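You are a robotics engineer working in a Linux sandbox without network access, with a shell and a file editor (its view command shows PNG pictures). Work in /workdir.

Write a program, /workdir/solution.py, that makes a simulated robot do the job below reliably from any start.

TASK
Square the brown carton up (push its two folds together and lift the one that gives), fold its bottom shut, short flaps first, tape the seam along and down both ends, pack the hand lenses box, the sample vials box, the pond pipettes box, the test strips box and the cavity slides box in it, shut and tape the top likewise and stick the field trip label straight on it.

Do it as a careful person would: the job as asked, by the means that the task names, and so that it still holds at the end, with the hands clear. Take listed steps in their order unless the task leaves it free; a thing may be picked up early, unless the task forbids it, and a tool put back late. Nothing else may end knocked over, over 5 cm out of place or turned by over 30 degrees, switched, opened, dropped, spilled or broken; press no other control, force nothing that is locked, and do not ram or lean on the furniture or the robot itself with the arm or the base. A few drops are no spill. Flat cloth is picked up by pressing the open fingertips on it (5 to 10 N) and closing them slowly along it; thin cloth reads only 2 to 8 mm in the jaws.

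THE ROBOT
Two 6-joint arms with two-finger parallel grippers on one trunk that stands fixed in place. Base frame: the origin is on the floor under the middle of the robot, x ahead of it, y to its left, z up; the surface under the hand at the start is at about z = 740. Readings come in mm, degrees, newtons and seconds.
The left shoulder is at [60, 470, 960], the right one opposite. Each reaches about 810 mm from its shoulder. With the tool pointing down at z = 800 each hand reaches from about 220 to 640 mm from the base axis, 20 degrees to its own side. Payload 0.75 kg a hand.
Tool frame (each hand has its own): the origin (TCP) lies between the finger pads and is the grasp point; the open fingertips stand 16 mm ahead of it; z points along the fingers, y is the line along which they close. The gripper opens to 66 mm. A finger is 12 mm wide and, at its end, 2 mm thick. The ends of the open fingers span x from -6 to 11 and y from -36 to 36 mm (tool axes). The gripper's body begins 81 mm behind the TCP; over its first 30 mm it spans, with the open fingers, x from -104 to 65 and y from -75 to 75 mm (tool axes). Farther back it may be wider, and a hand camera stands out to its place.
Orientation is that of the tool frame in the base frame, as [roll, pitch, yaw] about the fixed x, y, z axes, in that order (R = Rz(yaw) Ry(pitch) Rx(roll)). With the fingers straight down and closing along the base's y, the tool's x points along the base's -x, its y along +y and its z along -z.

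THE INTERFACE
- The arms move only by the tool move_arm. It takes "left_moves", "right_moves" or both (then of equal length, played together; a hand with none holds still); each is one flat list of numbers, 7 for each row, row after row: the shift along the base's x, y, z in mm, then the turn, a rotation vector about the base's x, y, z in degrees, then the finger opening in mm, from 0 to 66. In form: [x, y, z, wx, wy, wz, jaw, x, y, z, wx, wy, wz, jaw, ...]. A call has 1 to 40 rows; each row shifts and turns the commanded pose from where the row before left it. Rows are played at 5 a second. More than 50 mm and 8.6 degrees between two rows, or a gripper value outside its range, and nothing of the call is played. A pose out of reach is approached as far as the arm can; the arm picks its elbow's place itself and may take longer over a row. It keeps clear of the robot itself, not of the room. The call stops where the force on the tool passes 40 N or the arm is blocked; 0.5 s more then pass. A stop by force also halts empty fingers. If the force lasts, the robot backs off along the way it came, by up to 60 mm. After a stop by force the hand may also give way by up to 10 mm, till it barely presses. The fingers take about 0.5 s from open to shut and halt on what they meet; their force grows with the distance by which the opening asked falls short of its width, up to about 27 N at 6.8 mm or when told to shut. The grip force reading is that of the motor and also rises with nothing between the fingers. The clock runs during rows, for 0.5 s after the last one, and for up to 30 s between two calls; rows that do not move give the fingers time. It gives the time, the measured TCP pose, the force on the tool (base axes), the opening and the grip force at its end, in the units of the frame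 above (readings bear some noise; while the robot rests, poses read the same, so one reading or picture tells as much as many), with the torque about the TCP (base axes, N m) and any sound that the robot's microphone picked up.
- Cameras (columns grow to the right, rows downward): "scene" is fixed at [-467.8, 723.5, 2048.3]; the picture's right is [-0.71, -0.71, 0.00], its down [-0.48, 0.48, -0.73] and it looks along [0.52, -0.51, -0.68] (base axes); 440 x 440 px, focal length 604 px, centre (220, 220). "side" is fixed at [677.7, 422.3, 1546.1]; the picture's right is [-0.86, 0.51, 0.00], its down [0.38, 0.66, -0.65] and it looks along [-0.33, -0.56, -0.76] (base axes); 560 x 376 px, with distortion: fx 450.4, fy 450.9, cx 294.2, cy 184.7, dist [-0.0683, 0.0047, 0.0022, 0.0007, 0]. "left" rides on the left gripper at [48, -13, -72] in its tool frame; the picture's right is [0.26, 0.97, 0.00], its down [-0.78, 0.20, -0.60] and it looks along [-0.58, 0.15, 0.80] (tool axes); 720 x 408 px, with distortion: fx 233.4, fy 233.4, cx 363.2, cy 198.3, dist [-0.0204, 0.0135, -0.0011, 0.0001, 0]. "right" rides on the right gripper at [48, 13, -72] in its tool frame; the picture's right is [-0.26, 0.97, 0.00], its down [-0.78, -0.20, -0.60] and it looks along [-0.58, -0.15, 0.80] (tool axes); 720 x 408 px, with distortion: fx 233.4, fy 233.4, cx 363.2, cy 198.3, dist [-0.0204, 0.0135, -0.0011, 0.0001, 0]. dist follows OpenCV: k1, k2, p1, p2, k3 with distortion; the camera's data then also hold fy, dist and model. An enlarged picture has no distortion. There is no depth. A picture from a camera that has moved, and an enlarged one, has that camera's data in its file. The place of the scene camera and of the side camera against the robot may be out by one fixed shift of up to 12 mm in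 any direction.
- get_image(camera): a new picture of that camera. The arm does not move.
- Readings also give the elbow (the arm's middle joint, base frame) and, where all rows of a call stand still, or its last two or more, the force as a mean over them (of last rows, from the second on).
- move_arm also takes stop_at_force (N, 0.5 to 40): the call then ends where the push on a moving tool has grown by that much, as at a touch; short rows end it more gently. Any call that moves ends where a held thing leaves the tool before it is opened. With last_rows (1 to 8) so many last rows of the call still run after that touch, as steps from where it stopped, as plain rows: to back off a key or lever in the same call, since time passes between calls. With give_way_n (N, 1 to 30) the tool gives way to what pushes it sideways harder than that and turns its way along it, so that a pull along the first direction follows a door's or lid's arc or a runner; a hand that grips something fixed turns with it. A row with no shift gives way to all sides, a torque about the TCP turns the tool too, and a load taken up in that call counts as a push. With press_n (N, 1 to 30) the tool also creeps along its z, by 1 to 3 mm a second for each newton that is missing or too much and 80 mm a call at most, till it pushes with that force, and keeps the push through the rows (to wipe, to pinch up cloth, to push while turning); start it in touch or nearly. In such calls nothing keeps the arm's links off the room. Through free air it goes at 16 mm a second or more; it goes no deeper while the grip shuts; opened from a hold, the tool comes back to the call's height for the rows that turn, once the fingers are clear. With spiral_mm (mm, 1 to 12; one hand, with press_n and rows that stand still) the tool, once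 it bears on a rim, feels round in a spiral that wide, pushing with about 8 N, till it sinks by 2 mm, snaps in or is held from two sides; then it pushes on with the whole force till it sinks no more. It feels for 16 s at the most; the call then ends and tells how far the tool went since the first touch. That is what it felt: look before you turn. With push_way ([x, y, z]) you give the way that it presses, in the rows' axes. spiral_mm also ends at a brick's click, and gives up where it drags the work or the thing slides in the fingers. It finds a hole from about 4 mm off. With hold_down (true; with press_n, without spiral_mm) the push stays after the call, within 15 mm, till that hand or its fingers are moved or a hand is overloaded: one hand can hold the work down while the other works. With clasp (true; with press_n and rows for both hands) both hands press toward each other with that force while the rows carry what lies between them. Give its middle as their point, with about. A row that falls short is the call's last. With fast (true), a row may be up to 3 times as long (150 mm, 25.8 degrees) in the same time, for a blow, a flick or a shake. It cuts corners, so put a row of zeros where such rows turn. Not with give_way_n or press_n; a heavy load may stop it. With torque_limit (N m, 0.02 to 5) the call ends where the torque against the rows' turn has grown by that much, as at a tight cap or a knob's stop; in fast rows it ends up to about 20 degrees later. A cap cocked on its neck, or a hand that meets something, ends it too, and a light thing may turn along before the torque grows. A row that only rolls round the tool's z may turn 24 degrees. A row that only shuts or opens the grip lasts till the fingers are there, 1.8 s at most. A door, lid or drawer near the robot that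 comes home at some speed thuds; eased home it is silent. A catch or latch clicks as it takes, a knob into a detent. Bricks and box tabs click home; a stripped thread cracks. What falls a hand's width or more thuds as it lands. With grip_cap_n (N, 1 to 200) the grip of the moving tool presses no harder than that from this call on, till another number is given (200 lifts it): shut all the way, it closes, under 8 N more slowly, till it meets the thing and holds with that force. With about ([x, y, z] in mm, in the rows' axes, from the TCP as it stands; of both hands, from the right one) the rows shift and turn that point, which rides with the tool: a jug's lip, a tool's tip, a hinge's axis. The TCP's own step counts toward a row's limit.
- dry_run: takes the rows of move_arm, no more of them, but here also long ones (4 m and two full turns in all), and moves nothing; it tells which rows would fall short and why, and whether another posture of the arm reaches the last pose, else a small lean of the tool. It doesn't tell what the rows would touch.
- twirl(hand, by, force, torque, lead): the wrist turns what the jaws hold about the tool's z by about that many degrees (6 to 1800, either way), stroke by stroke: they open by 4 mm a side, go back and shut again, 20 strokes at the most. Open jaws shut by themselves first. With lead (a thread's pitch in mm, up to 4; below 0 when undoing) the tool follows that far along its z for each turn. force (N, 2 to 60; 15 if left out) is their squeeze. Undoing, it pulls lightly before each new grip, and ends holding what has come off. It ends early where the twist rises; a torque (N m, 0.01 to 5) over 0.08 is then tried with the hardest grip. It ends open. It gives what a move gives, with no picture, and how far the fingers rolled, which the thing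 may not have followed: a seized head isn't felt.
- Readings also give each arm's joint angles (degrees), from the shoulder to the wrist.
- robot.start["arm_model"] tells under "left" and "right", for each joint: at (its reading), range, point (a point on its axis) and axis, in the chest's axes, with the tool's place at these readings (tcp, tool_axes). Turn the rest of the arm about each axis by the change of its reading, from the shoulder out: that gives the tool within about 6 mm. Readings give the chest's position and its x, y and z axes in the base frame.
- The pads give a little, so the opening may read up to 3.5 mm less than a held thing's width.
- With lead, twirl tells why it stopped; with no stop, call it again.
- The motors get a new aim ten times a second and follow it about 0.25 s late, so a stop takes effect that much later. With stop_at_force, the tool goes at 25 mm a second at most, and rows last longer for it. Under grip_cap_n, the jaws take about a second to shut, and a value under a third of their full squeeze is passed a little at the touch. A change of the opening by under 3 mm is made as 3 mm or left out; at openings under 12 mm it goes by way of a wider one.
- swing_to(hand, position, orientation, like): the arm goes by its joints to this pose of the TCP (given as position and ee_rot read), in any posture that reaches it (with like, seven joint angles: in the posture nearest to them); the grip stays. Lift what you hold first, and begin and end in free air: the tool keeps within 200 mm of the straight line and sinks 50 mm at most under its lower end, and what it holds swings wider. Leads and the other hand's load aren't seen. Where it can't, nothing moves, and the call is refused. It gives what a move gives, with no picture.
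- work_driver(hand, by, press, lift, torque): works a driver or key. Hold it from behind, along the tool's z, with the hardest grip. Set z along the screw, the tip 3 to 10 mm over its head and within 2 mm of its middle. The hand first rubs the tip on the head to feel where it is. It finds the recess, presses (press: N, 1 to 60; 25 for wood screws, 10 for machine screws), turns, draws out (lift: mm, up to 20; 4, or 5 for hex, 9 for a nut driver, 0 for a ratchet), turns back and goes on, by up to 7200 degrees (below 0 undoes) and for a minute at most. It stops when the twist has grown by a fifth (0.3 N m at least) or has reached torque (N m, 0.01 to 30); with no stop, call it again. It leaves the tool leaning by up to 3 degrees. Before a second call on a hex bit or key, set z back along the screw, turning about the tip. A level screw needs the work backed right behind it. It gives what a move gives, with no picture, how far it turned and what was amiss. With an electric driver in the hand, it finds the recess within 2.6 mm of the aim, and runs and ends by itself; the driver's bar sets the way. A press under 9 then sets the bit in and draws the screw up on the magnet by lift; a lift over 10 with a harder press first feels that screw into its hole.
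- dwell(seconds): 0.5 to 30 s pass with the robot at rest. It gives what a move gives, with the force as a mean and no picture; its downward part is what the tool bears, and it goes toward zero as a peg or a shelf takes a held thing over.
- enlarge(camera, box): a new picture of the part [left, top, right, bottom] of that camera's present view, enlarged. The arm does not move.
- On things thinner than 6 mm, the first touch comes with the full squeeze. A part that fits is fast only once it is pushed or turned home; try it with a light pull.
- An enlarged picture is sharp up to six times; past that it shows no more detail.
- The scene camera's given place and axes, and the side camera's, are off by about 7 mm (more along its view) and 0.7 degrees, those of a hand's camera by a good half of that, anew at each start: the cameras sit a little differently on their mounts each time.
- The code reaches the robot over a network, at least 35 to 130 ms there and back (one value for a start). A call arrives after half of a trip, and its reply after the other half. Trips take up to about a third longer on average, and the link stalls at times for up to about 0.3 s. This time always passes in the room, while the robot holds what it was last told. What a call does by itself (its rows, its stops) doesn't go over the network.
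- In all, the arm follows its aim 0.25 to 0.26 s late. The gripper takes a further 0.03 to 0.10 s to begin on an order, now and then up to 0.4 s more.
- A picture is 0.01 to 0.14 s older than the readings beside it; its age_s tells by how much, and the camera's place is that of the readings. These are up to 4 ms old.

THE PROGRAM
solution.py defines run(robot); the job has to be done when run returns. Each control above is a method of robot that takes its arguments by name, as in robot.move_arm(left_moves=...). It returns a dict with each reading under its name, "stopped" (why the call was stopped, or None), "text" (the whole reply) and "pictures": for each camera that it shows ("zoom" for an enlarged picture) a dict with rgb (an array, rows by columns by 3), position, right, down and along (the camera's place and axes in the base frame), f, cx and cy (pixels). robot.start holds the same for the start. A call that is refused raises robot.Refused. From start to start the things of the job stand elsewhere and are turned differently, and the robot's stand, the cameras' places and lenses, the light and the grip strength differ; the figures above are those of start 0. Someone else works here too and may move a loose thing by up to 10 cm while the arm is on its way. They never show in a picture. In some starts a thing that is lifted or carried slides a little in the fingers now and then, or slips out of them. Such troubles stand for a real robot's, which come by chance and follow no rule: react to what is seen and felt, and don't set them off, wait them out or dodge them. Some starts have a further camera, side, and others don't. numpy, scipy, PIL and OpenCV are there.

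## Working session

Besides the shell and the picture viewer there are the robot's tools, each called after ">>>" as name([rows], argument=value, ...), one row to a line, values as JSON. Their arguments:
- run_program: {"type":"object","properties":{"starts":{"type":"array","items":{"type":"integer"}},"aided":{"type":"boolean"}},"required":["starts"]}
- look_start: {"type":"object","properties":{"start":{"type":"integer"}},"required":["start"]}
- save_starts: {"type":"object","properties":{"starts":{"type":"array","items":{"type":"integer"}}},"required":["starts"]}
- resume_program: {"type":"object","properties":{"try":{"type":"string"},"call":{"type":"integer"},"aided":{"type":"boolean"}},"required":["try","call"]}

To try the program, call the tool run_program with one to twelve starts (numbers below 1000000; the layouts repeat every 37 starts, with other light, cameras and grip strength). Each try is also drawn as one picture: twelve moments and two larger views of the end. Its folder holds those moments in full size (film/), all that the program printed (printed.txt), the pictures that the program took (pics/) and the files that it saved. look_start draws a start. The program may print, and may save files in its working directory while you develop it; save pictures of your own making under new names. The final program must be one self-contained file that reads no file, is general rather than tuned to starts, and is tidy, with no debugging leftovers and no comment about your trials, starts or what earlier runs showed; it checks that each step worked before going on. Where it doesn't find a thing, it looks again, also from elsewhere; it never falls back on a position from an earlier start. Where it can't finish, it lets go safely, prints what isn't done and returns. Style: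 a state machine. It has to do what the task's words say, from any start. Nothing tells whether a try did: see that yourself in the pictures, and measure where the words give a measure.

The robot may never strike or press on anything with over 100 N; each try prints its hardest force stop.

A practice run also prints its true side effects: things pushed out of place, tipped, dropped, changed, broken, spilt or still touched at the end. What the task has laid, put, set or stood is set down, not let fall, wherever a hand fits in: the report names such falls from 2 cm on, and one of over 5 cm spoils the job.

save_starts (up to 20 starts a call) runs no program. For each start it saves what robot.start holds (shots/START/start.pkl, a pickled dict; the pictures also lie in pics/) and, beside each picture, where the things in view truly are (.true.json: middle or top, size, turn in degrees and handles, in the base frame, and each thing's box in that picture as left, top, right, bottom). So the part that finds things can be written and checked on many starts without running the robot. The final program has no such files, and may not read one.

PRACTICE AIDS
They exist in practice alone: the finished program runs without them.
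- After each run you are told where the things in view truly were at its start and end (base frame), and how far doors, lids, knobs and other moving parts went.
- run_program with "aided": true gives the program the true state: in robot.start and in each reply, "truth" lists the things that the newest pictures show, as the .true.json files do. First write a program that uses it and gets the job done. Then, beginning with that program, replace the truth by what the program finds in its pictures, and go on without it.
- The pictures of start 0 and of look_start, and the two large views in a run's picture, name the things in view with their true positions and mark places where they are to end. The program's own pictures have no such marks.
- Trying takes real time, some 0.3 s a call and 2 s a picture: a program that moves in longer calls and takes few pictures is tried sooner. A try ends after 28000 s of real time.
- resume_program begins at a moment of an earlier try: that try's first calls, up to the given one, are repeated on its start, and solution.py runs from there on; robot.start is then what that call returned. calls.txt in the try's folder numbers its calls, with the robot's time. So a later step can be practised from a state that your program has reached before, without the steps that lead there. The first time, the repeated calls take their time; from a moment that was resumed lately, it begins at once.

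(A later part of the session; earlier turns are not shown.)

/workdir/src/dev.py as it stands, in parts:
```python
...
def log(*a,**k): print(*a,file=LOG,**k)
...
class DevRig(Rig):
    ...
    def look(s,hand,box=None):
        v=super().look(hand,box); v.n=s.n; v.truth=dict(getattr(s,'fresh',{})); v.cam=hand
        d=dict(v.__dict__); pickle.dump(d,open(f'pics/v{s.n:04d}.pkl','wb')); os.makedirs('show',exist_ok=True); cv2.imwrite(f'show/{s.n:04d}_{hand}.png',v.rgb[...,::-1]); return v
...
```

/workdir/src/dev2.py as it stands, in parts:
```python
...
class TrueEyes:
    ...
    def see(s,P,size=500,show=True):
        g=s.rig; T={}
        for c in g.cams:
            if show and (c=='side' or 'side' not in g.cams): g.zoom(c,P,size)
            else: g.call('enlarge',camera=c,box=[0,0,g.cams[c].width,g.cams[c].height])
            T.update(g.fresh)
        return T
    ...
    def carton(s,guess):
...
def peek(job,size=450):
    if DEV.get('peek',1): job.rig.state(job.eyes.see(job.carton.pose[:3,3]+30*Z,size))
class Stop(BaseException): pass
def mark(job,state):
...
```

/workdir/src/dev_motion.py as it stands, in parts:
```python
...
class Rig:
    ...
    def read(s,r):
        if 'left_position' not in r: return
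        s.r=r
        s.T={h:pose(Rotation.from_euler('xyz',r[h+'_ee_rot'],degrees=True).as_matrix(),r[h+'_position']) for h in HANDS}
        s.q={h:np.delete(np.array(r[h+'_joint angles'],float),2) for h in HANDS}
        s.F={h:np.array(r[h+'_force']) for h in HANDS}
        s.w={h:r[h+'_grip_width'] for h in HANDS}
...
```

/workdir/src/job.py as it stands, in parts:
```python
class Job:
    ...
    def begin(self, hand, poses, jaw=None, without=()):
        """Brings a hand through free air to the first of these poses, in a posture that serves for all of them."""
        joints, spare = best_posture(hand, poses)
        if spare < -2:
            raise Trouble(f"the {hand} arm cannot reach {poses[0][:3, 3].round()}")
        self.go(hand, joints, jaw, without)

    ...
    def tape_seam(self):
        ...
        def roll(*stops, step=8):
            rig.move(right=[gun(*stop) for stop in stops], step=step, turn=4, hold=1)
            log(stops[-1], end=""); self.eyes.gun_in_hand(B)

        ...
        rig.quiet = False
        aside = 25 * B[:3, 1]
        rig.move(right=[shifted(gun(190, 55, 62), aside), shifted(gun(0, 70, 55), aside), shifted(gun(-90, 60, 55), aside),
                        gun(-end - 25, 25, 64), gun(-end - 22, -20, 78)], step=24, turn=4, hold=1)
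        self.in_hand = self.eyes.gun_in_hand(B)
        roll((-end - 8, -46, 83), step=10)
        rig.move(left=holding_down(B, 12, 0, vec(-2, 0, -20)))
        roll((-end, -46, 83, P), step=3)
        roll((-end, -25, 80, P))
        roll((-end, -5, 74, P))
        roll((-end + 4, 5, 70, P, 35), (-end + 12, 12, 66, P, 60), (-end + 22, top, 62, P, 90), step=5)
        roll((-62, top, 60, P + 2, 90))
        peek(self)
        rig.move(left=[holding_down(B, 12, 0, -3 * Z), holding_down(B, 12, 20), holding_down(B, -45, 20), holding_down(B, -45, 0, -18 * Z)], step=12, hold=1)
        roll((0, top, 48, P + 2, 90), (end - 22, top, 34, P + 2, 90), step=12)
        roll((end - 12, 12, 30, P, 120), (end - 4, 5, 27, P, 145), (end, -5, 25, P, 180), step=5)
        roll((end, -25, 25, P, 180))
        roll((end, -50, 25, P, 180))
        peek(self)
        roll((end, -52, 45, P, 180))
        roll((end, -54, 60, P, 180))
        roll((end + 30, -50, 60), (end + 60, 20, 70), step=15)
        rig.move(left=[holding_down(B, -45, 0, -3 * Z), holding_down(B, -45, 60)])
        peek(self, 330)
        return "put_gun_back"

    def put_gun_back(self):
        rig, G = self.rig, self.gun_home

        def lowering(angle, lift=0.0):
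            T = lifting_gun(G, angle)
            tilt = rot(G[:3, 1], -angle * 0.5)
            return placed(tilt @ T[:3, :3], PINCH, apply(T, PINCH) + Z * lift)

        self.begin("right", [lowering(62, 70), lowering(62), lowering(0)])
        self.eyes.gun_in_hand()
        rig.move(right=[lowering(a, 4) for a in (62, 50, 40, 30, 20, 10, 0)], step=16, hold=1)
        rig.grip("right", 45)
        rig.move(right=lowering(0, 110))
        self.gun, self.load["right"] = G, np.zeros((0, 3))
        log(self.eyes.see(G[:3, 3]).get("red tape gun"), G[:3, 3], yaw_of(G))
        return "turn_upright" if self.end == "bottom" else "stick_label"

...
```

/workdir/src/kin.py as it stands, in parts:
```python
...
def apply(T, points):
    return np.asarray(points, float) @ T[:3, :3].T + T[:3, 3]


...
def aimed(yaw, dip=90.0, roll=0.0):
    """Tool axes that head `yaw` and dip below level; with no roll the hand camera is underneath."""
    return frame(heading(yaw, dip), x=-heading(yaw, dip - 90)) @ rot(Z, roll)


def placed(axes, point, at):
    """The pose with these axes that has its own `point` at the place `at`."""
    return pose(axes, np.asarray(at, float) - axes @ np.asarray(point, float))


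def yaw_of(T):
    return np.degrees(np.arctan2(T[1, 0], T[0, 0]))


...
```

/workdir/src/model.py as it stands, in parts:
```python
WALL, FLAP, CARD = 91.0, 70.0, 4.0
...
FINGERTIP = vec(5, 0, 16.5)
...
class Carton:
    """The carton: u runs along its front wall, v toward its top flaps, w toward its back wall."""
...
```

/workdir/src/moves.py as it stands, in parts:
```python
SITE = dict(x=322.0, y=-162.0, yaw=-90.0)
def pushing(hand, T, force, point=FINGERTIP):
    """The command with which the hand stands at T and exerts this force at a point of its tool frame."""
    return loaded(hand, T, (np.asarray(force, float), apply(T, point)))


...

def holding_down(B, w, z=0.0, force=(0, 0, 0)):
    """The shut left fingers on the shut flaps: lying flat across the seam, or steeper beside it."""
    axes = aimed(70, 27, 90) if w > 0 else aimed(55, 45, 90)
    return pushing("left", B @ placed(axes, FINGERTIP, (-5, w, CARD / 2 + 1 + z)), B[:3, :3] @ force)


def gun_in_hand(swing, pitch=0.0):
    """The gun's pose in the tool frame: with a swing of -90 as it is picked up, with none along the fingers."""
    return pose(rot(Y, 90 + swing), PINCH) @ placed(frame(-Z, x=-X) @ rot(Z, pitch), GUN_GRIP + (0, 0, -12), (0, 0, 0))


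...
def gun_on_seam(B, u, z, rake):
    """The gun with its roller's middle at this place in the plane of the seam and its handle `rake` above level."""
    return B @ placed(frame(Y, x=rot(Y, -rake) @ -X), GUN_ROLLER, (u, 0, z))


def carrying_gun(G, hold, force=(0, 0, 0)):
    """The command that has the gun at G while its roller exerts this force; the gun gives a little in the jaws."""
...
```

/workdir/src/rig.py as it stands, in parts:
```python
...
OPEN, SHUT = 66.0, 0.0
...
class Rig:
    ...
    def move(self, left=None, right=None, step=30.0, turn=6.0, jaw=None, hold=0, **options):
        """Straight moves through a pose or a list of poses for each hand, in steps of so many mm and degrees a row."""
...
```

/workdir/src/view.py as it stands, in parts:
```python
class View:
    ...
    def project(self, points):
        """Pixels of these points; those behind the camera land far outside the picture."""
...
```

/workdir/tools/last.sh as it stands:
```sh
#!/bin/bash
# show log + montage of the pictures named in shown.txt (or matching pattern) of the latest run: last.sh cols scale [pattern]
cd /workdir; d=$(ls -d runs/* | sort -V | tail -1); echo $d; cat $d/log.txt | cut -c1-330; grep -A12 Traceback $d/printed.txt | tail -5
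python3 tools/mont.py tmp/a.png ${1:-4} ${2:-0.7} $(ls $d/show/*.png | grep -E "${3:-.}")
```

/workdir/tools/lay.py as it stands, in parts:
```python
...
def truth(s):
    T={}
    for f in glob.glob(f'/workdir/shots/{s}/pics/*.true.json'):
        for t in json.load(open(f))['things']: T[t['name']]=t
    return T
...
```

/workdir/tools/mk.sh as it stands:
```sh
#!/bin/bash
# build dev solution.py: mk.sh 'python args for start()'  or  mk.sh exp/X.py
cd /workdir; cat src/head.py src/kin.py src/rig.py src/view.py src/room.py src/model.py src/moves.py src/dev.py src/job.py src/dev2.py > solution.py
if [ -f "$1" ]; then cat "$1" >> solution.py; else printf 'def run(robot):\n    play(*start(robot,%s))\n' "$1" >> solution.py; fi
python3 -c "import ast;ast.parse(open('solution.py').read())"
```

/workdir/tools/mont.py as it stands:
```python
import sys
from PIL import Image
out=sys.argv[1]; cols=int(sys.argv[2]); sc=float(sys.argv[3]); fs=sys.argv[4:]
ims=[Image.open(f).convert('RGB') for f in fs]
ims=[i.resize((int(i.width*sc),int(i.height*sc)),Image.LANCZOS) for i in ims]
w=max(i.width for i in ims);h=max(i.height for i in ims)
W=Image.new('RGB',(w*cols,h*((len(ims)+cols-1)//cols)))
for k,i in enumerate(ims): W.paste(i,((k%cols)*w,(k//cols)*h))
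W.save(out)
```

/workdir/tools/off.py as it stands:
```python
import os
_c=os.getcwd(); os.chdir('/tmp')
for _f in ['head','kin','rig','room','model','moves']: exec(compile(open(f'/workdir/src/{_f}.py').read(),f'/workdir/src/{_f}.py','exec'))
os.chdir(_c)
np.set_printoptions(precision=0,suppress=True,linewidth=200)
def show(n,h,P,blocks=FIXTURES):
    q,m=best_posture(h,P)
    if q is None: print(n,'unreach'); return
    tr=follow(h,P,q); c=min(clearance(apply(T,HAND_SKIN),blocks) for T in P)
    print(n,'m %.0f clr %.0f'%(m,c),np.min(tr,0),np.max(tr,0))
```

```bash
cd /workdir; tools/last.sh 3 0.9
```

```text
runs/066_start8
== fetch_gun 122
   gun pivot [ 5.4  0.5 14.5] swing -1.0 pitch -0.8 w 21.6 roller [ 566.3 -551.1  872.1] carton [244.0, -152.0, 858.0]
   gun pivot [ 6.7  0.  14.5] swing 8.8 pitch 0.3 w 21.6 roller [ 552.9 -548.5  862.1] carton [244.0, -152.0, 858.0]
   gun pivot [ 6.9  0.1 14.2] swing 10.7 pitch -0.4 w 21.6 roller [ 566.7 -548.6  870.9] carton [244.0, -152.0, 858.0]
   gun pivot [ 7.6  0.6 13.6] swing 19.9 pitch -0.5 w 21.6 roller [ 555.2 -550.3  864.1] carton [244.0, -152.0, 858.0]
== tape_seam 135
SAVED 135
136 t213 r p[ 304.8  -30.1 1118.6] e[-0.6  0.3 -9.1] F[ -6. -13. -12.] w21.6 
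   gun pivot [ 6.7 -0.2 16. ] swing 20.0 pitch -0.5 w 21.6 roller [-141.7    1.1  -24.4] carton [244.0, -152.0, 858.0]
138 t215 r p[ 304.   -22.5 1095.7] e[-0.   0.6 -8.3] F[ -6. -14. -12.] w21.6 
(-129.0, -46, 83)   gun pivot [ 7.   0.4 16.1] swing 20.3 pitch -0.4 w 21.6 roller [-128.4   -0.   -48. ] carton [244.0, -152.0, 858.0]
140 t216 l p[ 319. -146.  913.] e[ 7.4 -7.3 44.8] F[ 1. -8. 18.] w0.0 
141 t218 r p[ 306.   -27.7 1096.6] e[-7.3  9.6 -4.7] F[ -5.  -7. -12.] w22.7 
(-121.0, -46, 83, 6)   gun pivot [ 7.1  1.  16.8] swing 20.0 pitch 6.2 w 22.7 roller [-121.4    1.7  -48. ] carton [244.0, -152.0, 858.0]
143 t219 r p[ 303.8  -38.7 1114.4] e[-9.1 11.2 -7.9] F[ 8. 24.  3.] w22.7  heard=rip
(-121.0, -25, 80, 6)   gun pivot [ 6.9  1.7 16.7] swing 19.8 pitch 5.5 w 22.7 roller [-119.3    0.1  -30. ] carton [244.0, -152.0, 858.0]
145 t221 r p[ 303.8  -63.  1134. ] e[-8.6 12.  -6.2] F[ 6. 20.  4.] w22.7  heard=rip
(-121.0, -5, 74, 6)   gun pivot [ 7.2  0.7 17.1] swing 20.4 pitch 6.1 w 22.7 roller [-121.2   -2.3   -9.4] carton [244.0, -152.0, 858.0]
147 t224 r p[ 300.7 -134.9 1137. ] e[-2.5  3.5 -3.9] F[ 6. 11.  3.] w22.4  heard=rip
(-99.0, 14.0, 62, 6, 90)   gun pivot [ 7.   0.7 17.5] swing 20.0 pitch 3.8 w 22.4 roller [-112.2   -6.     9.7] carton [244.0, -152.0, 858.0]
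149 t227 r p[ 296.4 -171.7 1137.2] e[-6.7 11.7  1.9] F[ 6. 15.  2.] w22.7 
(-62, 14.0, 60, 8, 90)   gun pivot [ 7.3  0.2 17.8] swing 18.1 pitch 5.9 w 22.7 roller [-92.2  -4.8  17.5] carton [242.0, -152.0, 858.0]
   TRUTH {'brown carton': ([242.0, -152.0, 858.0], -90.0, 90), 'red tape gun': ([309.0, -103.0, 1067.0], 87.0, 89)} Bb=90 Bw=93 Fb=89 Lb=90 Lw=87 Rb=90 Rw=87
153 t231 l p[ 261.2 -144.6  915.2] e[ 7.1 -5.8 34.6] F[-2. 11. 22.] w0.0  heard=rip
154 t236 r p[ 302.8 -431.  1078.4] e[2.4 2.  1.8] F[1. 2. 6.] w22.7  heard=rip, rip, rip, rip
(99.0, 14.0, 34, 8, 90)   gun pivot [ 7.8  0.5 17. ] swing 19.2 pitch 6.0 w 22.7 roller [97.3  2.6 12.3] carton [241.0, -155.0, 856.0]
156 t240 r p[ 300.2 -471.4 1025.3] e[-1.3  0.8 -5.1] F[ 0.  1. -2.] w21.6 
(121.0, -5, 25, 6, 180)   gun pivot [ 8.4 -1.1 18.5] swing 17.8 pitch -1.2 w 21.6 roller [98.7  1.5 14.1] carton [241.0, -155.0, 856.0]
158 t242 r p[ 301.9 -471.5 1008.7] e[ 0.5  0.6 -1.4] F[ 0. -2.  4.] w21.8 
(121.0, -25, 25, 6, 180)   gun pivot [ 8.8 -1.1 18.1] swing 17.6 pitch 1.1 w 21.8 roller [93.   3.9 10.8] carton [241.0, -155.0, 856.0]
160 t243 r p[ 302.1 -471.2  986.5] e[1.  0.7 1.7] F[ 0. -1.  9.] w22.7  heard=rip
(121.0, -50, 25, 6, 180)   gun pivot [ 8.7 -0.6 16.7] swing 18.1 pitch 6.6 w 22.7 roller [85.   2.7 13.8] carton [241.0, -155.0, 856.0]
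   TRUTH {'brown carton': ([241.0, -155.0, 856.0], -91.0, 89), 'red tape gun': ([314.0, -374.0, 988.0], 88.0, 90)} Bb=90 Bw=93 Fb=90 Ft=-2 Lb=90 Lw=87 Rb=90
164 t246 r p[ 303.7 -410.3 1055.2] e[1.8 4.2 8.5] F[-2. -2.  4.] w22.7  heard=rip
(121.0, -52, 45, 6, 180)   gun pivot [ 8.6  0.5 17.2] swing 18.1 pitch 6.1 w 22.7 roller [58.1 10.4 12.3] carton [241.0, -155.0, 856.0]
166 t249 r p[ 302.  -351.1 1095. ] e[ 1.6  7.2 17.1] F[-0. -2.  8.] w23.0 
(121.0, -54, 60, 6, 180)   gun pivot [ 8.   0.6 17.4] swing 18.1 pitch 6.1 w 23.0 roller [35.6 15.  12. ] carton [241.0, -155.0, 856.0]
168 t252 r p[ 304.3 -386.5 1154.6] e[ 2.7 -0.9 -7.2] F[ -5.  -0. -11.] w22.4  heard=snap
(181.0, 20, 70)   gun pivot [ 7.3 -0.6 18.3] swing 17.8 pitch -4.9 w 22.4 roller [197.4   8.7  11.6] carton [242.0, -155.0, 856.0]
170 t253 l p[ 259.8 -145.5  968.9] e[ 2.1  2.1 -9.8] F[ 0. -1. -6.] w0.0 
   TRUTH {'brown carton': ([228.0, -147.0, 921.0], -92.0, 107), 'red tape gun': ([319.0, -342.0, 1067.0], 84.0, 89)} Bb=90 Bw=93 Fb=90 Ft=-1 Lb=90 Lw=87 Rb=90
== put_gun_back 172
SAVED 172
173 t256 r p[ 498.8 -527.8 1025.2] e[ -0.6  -1.2 -10.5] F[-9.  2. -6.] w21.8 
   gun pivot [ 7.9 -0.6 17.6] swing 21.2 pitch -1.9 w 21.8 roller [ 551.9 -560.4  791.5] carton [228.0, -147.0, 923.0]
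175 t261 r p[ 369.2 -548.9  770.4] e[-1.   0.5 -2.6] F[-7.  0.  4.] w21.6 
176 t263 r p[ 369.2 -549.   770.3] e[-1.   0.4 -2.7] F[ 1. -1.  0.] w44.8 
177 t265 r p[ 370.6 -548.5  877.5] e[ 0.4  0.9 -1.5] F[ 1. -1. -6.] w44.8 
None [ 439. -519.  769.] 10.0
== turn_upright 179
SAVED 179
```

View /workdir/tmp/a.png

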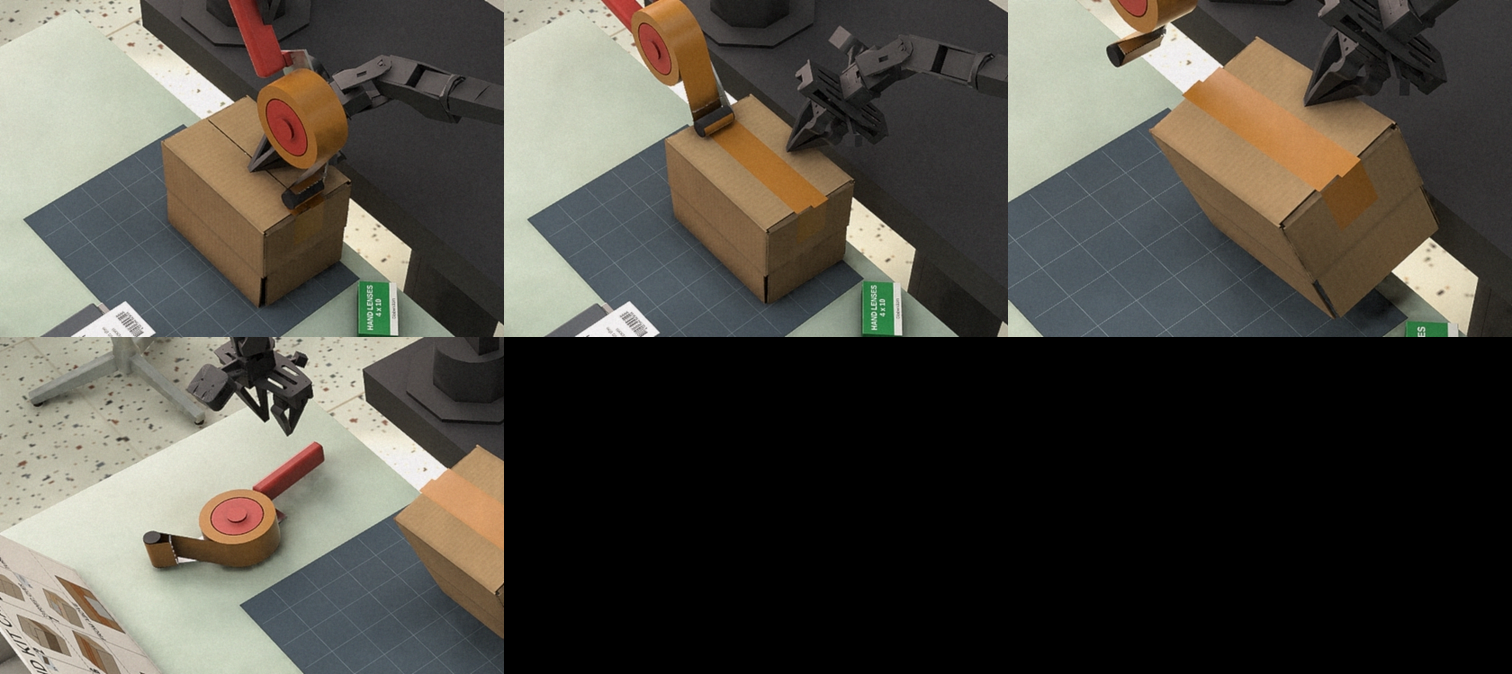

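```bash
cd /workdir
python3 - <<'E'
p='src/moves.py'; s=open(p).read()
a=s.index('def holding_down'); b=s.index('def gun_in_hand')
s=s[:a]+'''def holding_down(B, w, z=0.0, force=(0, 0, 0)):
    """The shut left fingers, lying flat on the shut flaps: across the seam, or beside it."""
    u, yaw = (-2, 70) if w > 0 else (-25, 28)
    return pushing("left", B @ placed(aimed(yaw, 26, 90), FINGERTIP, (u, w, CARD / 2 + 1 + z)), B[:3, :3] @ force)


'''+s[b:]
open(p,'w').write(s)
p='src/job.py'; s=open(p).read()
a=s.index('        roll((-end, -25, 80, P))'); b=s.index('        rig.move(left=[holding_down(B, -45, 0, -3 * Z), holding_down(B, -45, 60)])')
s=s[:a]+'''        roll((-end, -22, 81, P), (-end, 0, 78, P))
        roll((-end + 4, 10, 77, P, 25), (-end + 12, 16, 76, P, 50), (-end + 24, 16, 75, P, 80), (-88, top, 75, P + 1, 90), step=5)
        peek(self)
        rig.move(left=[holding_down(B, 12, 0, -3 * Z), holding_down(B, 12, 20), holding_down(B, -48, 25), holding_down(B, -48, 0, -16 * Z)], step=12, hold=1)
        roll((-40, top, 58, P + 2, 90), (30, top, 36, P + 1, 90), (90, top, 14, P, 90), step=12)
        for u in (100, 104, 108, 112):
            roll((u, top - (u - 100) / 4, 12, P, 90), step=4)
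        roll((end - 3, 2, 12, P, 150), step=4)
        roll((end, -8, 12, P, 180), step=4)
        roll((end, -25, 12, P, 180))
        roll((end, -48, 12, P, 180))
        roll((end, -50, 35, P, 180))
        roll((end, -52, 50, P, 180))
        roll((end, -54, 60, P, 180))
        roll((end + 30, -50, 60), (end + 60, 20, 70), step=15)
'''+s[b:]
s=s.replace("[holding_down(B, -45, 0, -3 * Z), holding_down(B, -45, 60)]","[holding_down(B, -48, 0, -3 * Z), holding_down(B, -48, 60)]")
s=s.replace('''        log(self.eyes.see(G[:3, 3]).get("red tape gun"), G[:3, 3], yaw_of(G))
''','''        inspect(self)
''')
open(p,'w').write(s)
p='src/dev2.py'; s=open(p).read()
s=s.replace('class Stop(','''def inspect(job):
    g=job.rig; B=job.carton.rim
    job.begin('right',[B@placed(aimed(180,25),(48,13,-72),(260,0,50))],OPEN)
    v=g.look('right'); u,w=v.project(apply(B,(109,0,-15))); g.look('right',[u-130,w-90,u+130,w+90]); log(g.truth['red tape gun'])
class Stop(''')
open(p,'w').write(s)
E
python3 - <<'E'
exec(open('/workdir/tools/off.py').read())
for st in ('bottom up','upright'):
    B=Carton(st,**SITE).rim
    show(st+' left','left',[holding_down(B,12),holding_down(B,12,20),holding_down(B,-48,25),holding_down(B,-48)])
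    for sw in (12,20,26):
        H=gun_in_hand(sw)
        P=[carrying_gun(gun_on_seam(B,u,z,r),H,f) for u,z,r,f in ((-121,-48,84,-7*Y),(-121,0,78,-7*Y),(-102,14,75,-7*Z),(-40,14,58,-7*Z),(30,14,36,-7*Z),(90,14,14,-7*Z),(121,-4,12,7*Y),(121,-50,12,7*Y),(121,-50,35,7*Y),(121,-52,60,7*Y))]
        show(f'{st} gun {sw}','right',P)
E
tools/mk.sh "'066_start8',135"
```

```text
bottom up left m 7 clr 56 [  75.   30.   46. -130.   13.   -2.] [ 81.  57.  94. -66.  59.  47.]
bottom up gun 12 m 12 clr 97 [-46. -28.  38. -13.  70. -68.] [ 63.  32. 132.  58. 107.  61.]
bottom up gun 20 m 21 clr 83 [-49. -34.  47. -20.  62. -70.] [ 66.  27. 137.  62. 103.  63.]
bottom up gun 26 m 25 clr 74 [-52. -38.  54. -26.  57. -72.] [ 69.  24. 142.  65. 101.  67.]
upright left m 6 clr 3 [  75.   38.   47. -148.   20.    7.] [ 81.  64.  94. -71.  56.  65.]
upright gun 12 m 26 clr 60 [-46. -25.  59. -13.  57. -77.] [ 63.  36. 138.  56. 100.  64.]
upright gun 20 m 29 clr 35 [-49. -31.  65. -20.  49. -81.] [ 66.  35. 143.  61.  97.  68.]
upright gun 26 m 29 clr 16 [-52. -35.  69. -26.  43. -83.] [ 69.  34. 148.  65.  94.  72.]
```

>>> resume_program(try="066_start8", call=135, aided=true)

```text
start 8: the program crashed; ended at 274 s after 51 calls; force stops 0; side effects: none; picture: runs/067_start8/film.png
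truly, at the start (base frame, mm): brown carton middle [390.0, -133.0, 743.0], turned -90.0 degrees; hand lenses box middle [283.0, 62.0, 756.0], turned -134.0 degrees; brown carton inside top [350.0, -133.0, 815.0], turned -90.0 degrees; sample vials box middle [438.0, 75.0, 757.0], turned 179.0 degrees; pond pipettes box middle [421.0, 240.0, 754.0], turned -88.0 degrees; test strips box middle [286.0, 250.0, 753.0], turned -109.0 degrees; cavity slides box middle [590.0, 115.0, 751.0], turned 120.0 degrees; field trip label middle [598.0, -108.0, 815.0], turned -90.0 degrees; brown carton back wall middle [390.0, -273.0, 752.0], turned to 178.0 degrees (shut 90.0, open 0.0); brown carton back top flap middle [471.0, -273.0, 752.0], turned to 0.0 degrees (shut 90.0, open 0.0); brown carton front top flap middle [471.0, -133.0, 743.0], turned to 0.0 degrees (shut 90.0, open 0.0); brown carton left wall middle [390.0, -98.0, 750.0], turned to 2.0 degrees (shut 90.0, open 0.0); brown carton back bottom flap middle [309.0, -273.0, 752.0], turned to 0.0 degrees (shut 90.0, open 0.0); brown carton left top flap middle [467.0, -98.0, 750.0], turned to 0.0 degrees (shut 90.0, open 0.0); brown carton front bottom flap middle [309.0, -133.0, 743.0], turned to 0.0 degrees (shut 90.0, open 0.0); brown carton left bottom flap middle [313.0, -98.0, 750.0], turned to 0.0 degrees (shut 90.0, open 0.0)
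truly, at the end (base frame, mm): brown carton middle [245.0, -198.0, 856.0], turned -91.0 degrees; hand lenses box middle [283.0, 62.0, 756.0], turned -134.0 degrees; brown carton inside top [316.0, -199.0, 897.0], turned -91.0 degrees; sample vials box middle [438.0, 75.0, 757.0], turned 179.0 degrees; pond pipettes box middle [421.0, 240.0, 754.0], turned -88.0 degrees; test strips box middle [286.0, 250.0, 753.0], turned -109.0 degrees; cavity slides box middle [590.0, 115.0, 751.0], turned 120.0 degrees; field trip label middle [598.0, -108.0, 815.0], turned -90.0 degrees; brown carton right bottom flap middle [317.0, -273.0, 899.0], turned to 90.0 degrees (shut 90.0, open 0.0); brown carton left bottom flap middle [316.0, -131.0, 899.0], turned to 90.0 degrees (shut 90.0, open 0.0); brown carton right wall middle [316.0, -309.0, 857.0], turned to 87.3 degrees (shut 90.0, open 0.0); brown carton front bottom flap middle [280.0, -198.0, 902.0], turned to 90.3 degrees (shut 90.0, open 0.0); brown carton left wall middle [318.0, -95.0, 857.0], turned to 87.3 degrees (shut 90.0, open 0.0); brown carton back bottom flap middle [352.0, -205.0, 903.0], turned to 89.9 degrees (shut 90.0, open 0.0); brown carton back wall middle [389.0, -206.0, 858.0], turned to 92.7 degrees (shut 90.0, open 0.0); brown carton right top flap middle [317.0, -309.0, 780.0], turned to -0.0 degrees (shut 90.0, open 0.0)
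truly, parts that move: brown carton back wall turns from 90 (shut) to 0 (open) degrees: 178 at the start, 92.6 to 178 on the way, 92.7 at the end; brown carton back top flap turns from 90 (shut) to 0 (open) degrees: 0 at the start, -2.1 to 0 on the way, -2.1 at the end; brown carton front top flap turns from 90 (shut) to 0 (open) degrees: 0 at the start, -1.4 to 0 on the way, -1.4 at the end; brown carton left wall turns from 90 (shut) to 0 (open) degrees: 2 at the start, 2 to 87.4 on the way, 87.3 at the end; brown carton back bottom flap turns from 90 (shut) to 0 (open) degrees: 0 at the start, 0 to 90.3 on the way, 89.9 at the end; brown carton left top flap turns from 90 (shut) to 0 (open) degrees: 0 at the start, 0 to 0 on the way, 0 at the end; brown carton front bottom flap turns from 90 (shut) to 0 (open) degrees: 0 at the start, 0 to 90.3 on the way, 90.3 at the end; brown carton left bottom flap turns from 90 (shut) to 0 (open) degrees: 0 at the start, 0 to 90 on the way, 90 at the end
Traceback (most recent call last):
  File "solution.py", line 1173, in run
    play(*start(robot,'066_start8',135))
    ~~~~^^^^^^^^^^^^^^^^^^^^^^^^^^^^^^^^
  File "solution.py", line 1169, in play
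    try: job.run(state)
         ~~~~~~~^^^^^^^
  File "solution.py", line 1098, in run
    state = getattr(self, state)()
  File "solution.py", line 1092, in put_gun_back
    inspect(self)
    ~~~~~~~^^^^^^
  File "solution.py", line 1156, in inspect
    v=g.look('right'); u,w=v.project(apply(B,(109,0,-15))); g.look('right',[u-130,w-90,u+130,w+90]); log(g.truth['red tape gun'])
                                                            ~~~~~~^^^^^^^^^^^^^^^^^^^^^^^^^^^^^^^^^
  File "solution.py", line 785, in look
    v=super().look(hand,box); v.n=s.n; v.truth=dict(getattr(s,'fresh',{})); v.cam=hand
  File "solution.py", line 360, in look
    picture = self.call("enlarge", camera=hand, box=[int(v) for v in box])["pictures"]["zoom"]
              ~~~~~~~~~^^^^^^^^^^^^^^^^^^^^^^^^^^^^^^^^^^^^^^^^^^^^^^^^^^^
  File "solution.py", line 775, in call
    s.n+=1; r=super().call(name,**k); s.reply=r
              ~~~~~~~~~~~~^^^^^^^^^^
  File "solution.py", line 259, in call
    reply = getattr(self.robot, name)(**arguments)
Refused: -56 is not a number from 0 to 408
```

```bash
cd /workdir; tools/last.sh 3 0.9 | sed 's/gun pivot \[[^]]*\]//'
```

```text
runs/067_start8
== tape_seam 135
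136 t213 r p[ 304.9  -30.1 1118.4] e[-0.5  0.3 -9.3] F[ -5. -13. -11.] w21.6 
    swing 20.0 pitch -0.5 w 21.6 roller [-141.7    1.1  -24.4] carton [244.0, -152.0, 858.0]
138 t215 r p[ 304.1  -22.4 1095.7] e[-0.   0.7 -8.2] F[ -5. -14. -10.] w21.6 
(-129.0, -46, 83)    swing 19.6 pitch -0.4 w 21.6 roller [-128.4    2.4  -48. ] carton [244.0, -152.0, 858.0]
140 t216 l p[ 320.4 -148.1  912.6] e[ 8.8 -6.4 45. ] F[-0. -9. 25.] w0.0 
141 t218 r p[ 306.4  -28.  1095.8] e[-7.   9.3 -5.3] F[ -5.  -8. -12.] w22.7 
(-121.0, -46, 83, 6)    swing 19.8 pitch 6.2 w 22.7 roller [-121.4    2.   -49. ] carton [247.0, -152.0, 858.0]
143 t220 r p[ 303.4  -46.9 1138.5] e[-9.3 11.6 -8.5] F[ 5. 20. -1.] w22.7  heard=rip
(-121.0, 0, 78, 6)    swing 19.7 pitch 5.5 w 22.7 roller [-119.3   -0.8   -5.9] carton [247.0, -152.0, 858.0]
145 t223 r p[ 300.7  -91.5 1151. ] e[-2.5  4.9 -1.6] F[ 5. 14.  6.] w22.4  heard=rip
(-88, 14.0, 75, 7, 90)    swing 20.0 pitch 4.2 w 22.4 roller [-110.8   -6.    10.1] carton [247.0, -152.0, 858.0]
   TRUTH {'brown carton': ([247.0, -152.0, 858.0], -90.0, 90), 'red tape gun': ([311.0, -43.0, 1065.0], 92.0, 90)} Bb=90 Bw=93 Fb=90 Lb=90 Lw=87 Rb=90 Rw=87
149 t228 l p[ 257.5 -117.3  911.4] e[ 5.4 -6.2 30.6] F[-2.  6. 20.] w0.0 
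150 t235 r p[ 301.7 -465.6 1009.6] e[0.8 1.7 1.3] F[-2.  6.  3.] w22.7  heard=rip, rip, rip, rip
(90, 14.0, 14, 6, 90)    swing 19.9 pitch 5.6 w 22.7 roller [87.  -1.  10.7] carton [245.0, -198.0, 856.0]
152 t237 r p[ 302.2 -478.8 1000.7] e[1.3 1.6 0.1] F[-3.  6.  2.] w22.7  heard=rip
(100, 14.0, 12, 6, 90)    swing 19.6 pitch 5.8 w 22.7 roller [96.5 -1.  11.1] carton [245.0, -198.0, 856.0]
154 t238 r p[ 301.8 -482.3 1000.2] e[0.9 2.1 0.6] F[-2.  6.  2.] w22.7 
(104, 13.0, 12, 6, 90)    swing 19.7 pitch 5.7 w 22.7 roller [99.5 -2.1 11.1] carton [245.0, -198.0, 856.0]
156 t239 r p[ 302.2 -486.3  999.4] e[1.4 2.1 0.9] F[-4.  6.  4.] w22.7 
(108, 12.0, 12, 6, 90)    swing 19.7 pitch 6.1 w 22.7 roller [102.7  -1.3  12.5] carton [245.0, -198.0, 856.0]
158 t241 r p[ 302.2 -489.9  998.7] e[1.4 2.5 1.2] F[-3.  5.  3.] w22.7 
(112, 11.0, 12, 6, 90)    swing 19.8 pitch 6.0 w 22.7 roller [106.7  -1.4  11.5] carton [245.0, -198.0, 856.0]
160 t242 r p[ 301.5 -493.4  986. ] e[ 0.8  0.1 -2. ] F[ 0. -0.  1.] w21.8 
(118.0, 2, 12, 6, 150)    swing 19.4 pitch 2.0 w 21.8 roller [104.7  -1.9  11.4] carton [245.0, -198.0, 856.0]
162 t244 r p[ 301.5 -494.6  973.9] e[ 0.7  1.3 -3.7] F[ 0.  0. -2.] w21.6 
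(121.0, -8, 12, 6, 180)    swing 19.1 pitch -1.0 w 21.6 roller [102.2  -2.7  12.4] carton [245.0, -198.0, 856.0]
164 t245 r p[ 302.  -495.3  959.5] e[ 1.3  0.4 -1.1] F[ 1. -1.  4.] w21.8 
(121.0, -25, 12, 6, 180)    swing 19.2 pitch 1.4 w 21.8 roller [100.3  -2.8  12.2] carton [245.0, -198.0, 856.0]
166 t247 r p[ 300.6 -494.2  937.6] e[0.2 1.3 0.1] F[ 1. -2.  7.] w22.7 
(121.0, -48, 12, 6, 180)    swing 19.6 pitch 6.1 w 22.7 roller [96.7 -5.6 12.7] carton [245.0, -198.0, 856.0]
168 t250 r p[ 303.3 -444.3 1024. ] e[1.5 1.8 5.1] F[ 0. -3.  1.] w22.7  heard=rip, rip
(121.0, -50, 35, 6, 180)    swing 19.5 pitch 6.1 w 22.7 roller [71.5  3.2 11.2] carton [245.0, -198.0, 856.0]
170 t252 r p[ 305.  -392.1 1070. ] e[ 3.3  4.4 10.7] F[-2. -2.  6.] w23.0  heard=rip
(121.0, -52, 50, 6, 180)    swing 19.1 pitch 6.1 w 23.0 roller [49.8 10.4 11.7] carton [245.0, -198.0, 856.0]
172 t254 r p[ 302.1 -352.1 1095.1] e[ 1.6  6.1 17.4] F[ 0. -2. 10.] w23.0  heard=rip
(121.0, -54, 60, 6, 180)    swing 19.3 pitch 5.7 w 23.0 roller [36.1  9.6 10.5] carton [245.0, -198.0, 856.0]
174 t257 r p[ 303.6 -387.1 1153.3] e[ 2.  -1.5 -8.2] F[ -4.  -2. -11.] w21.8  heard=rip, rip
(181.0, 20, 70)    swing 19.3 pitch -1.6 w 21.8 roller [183.2   1.9  11.1] carton [246.0, -198.0, 856.0]
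176 t259 l p[ 256.  -118.7  970.1] e[ 0.1  0.8 -4.1] F[ 0. -3. -4.] w0.0 
   TRUTH {'brown carton': ([245.0, -198.0, 856.0], -91.0, 89), 'red tape gun': ([316.0, -337.0, 1066.0], 89.0, 90)} Bb=90 Bw=93 Fb=90 Lb=90 Lt=0 Lw=87 Rb=90
== put_gun_back 178
SAVED 178
179 t261 r p[ 497.3 -526.2 1025.7] e[ -2.1   0.4 -10. ] F[-9.  2. -6.] w21.6  heard=snap
    swing 19.3 pitch -1.8 w 21.6 roller [ 558.7 -555.7  792.1] carton [245.0, -198.0, 856.0]
181 t266 r p[ 369.6 -549.1  771. ] e[-0.6  0.3 -2. ] F[-6.  1.  5.] w21.6 
182 t269 r p[ 369.7 -549.3  770.9] e[-0.5  0.1 -2.1] F[ 2. -0.  1.] w44.8 
183 t270 r p[ 369.9 -548.8  878.4] e[-0.3  0.6 -0.6] F[ 2. -0. -6.] w44.8 
184 t274 r p[ 328.  -329.3  967. ] e[ 0.8  0.7 -0.1] F[ 8. -2. -4.] w65.8 
  File "solution.py", line 1169, in play
    try: job.run(state)
         ~~~~~~~^^^^^^^
  File "solution.py", line 1098, in run
    state = getattr(self, state)()
```

```bash
cd /workdir && wc -l src/*.py
```

```text
   57 src/dev.py
   73 src/dev2.py
  107 src/dev_motion.py
    3 src/head.py
  283 src/job.py
  188 src/kin.py
   71 src/model.py
  106 src/moves.py
  170 src/rig.py
   89 src/room.py
  131 src/view.py
 1278 total
```

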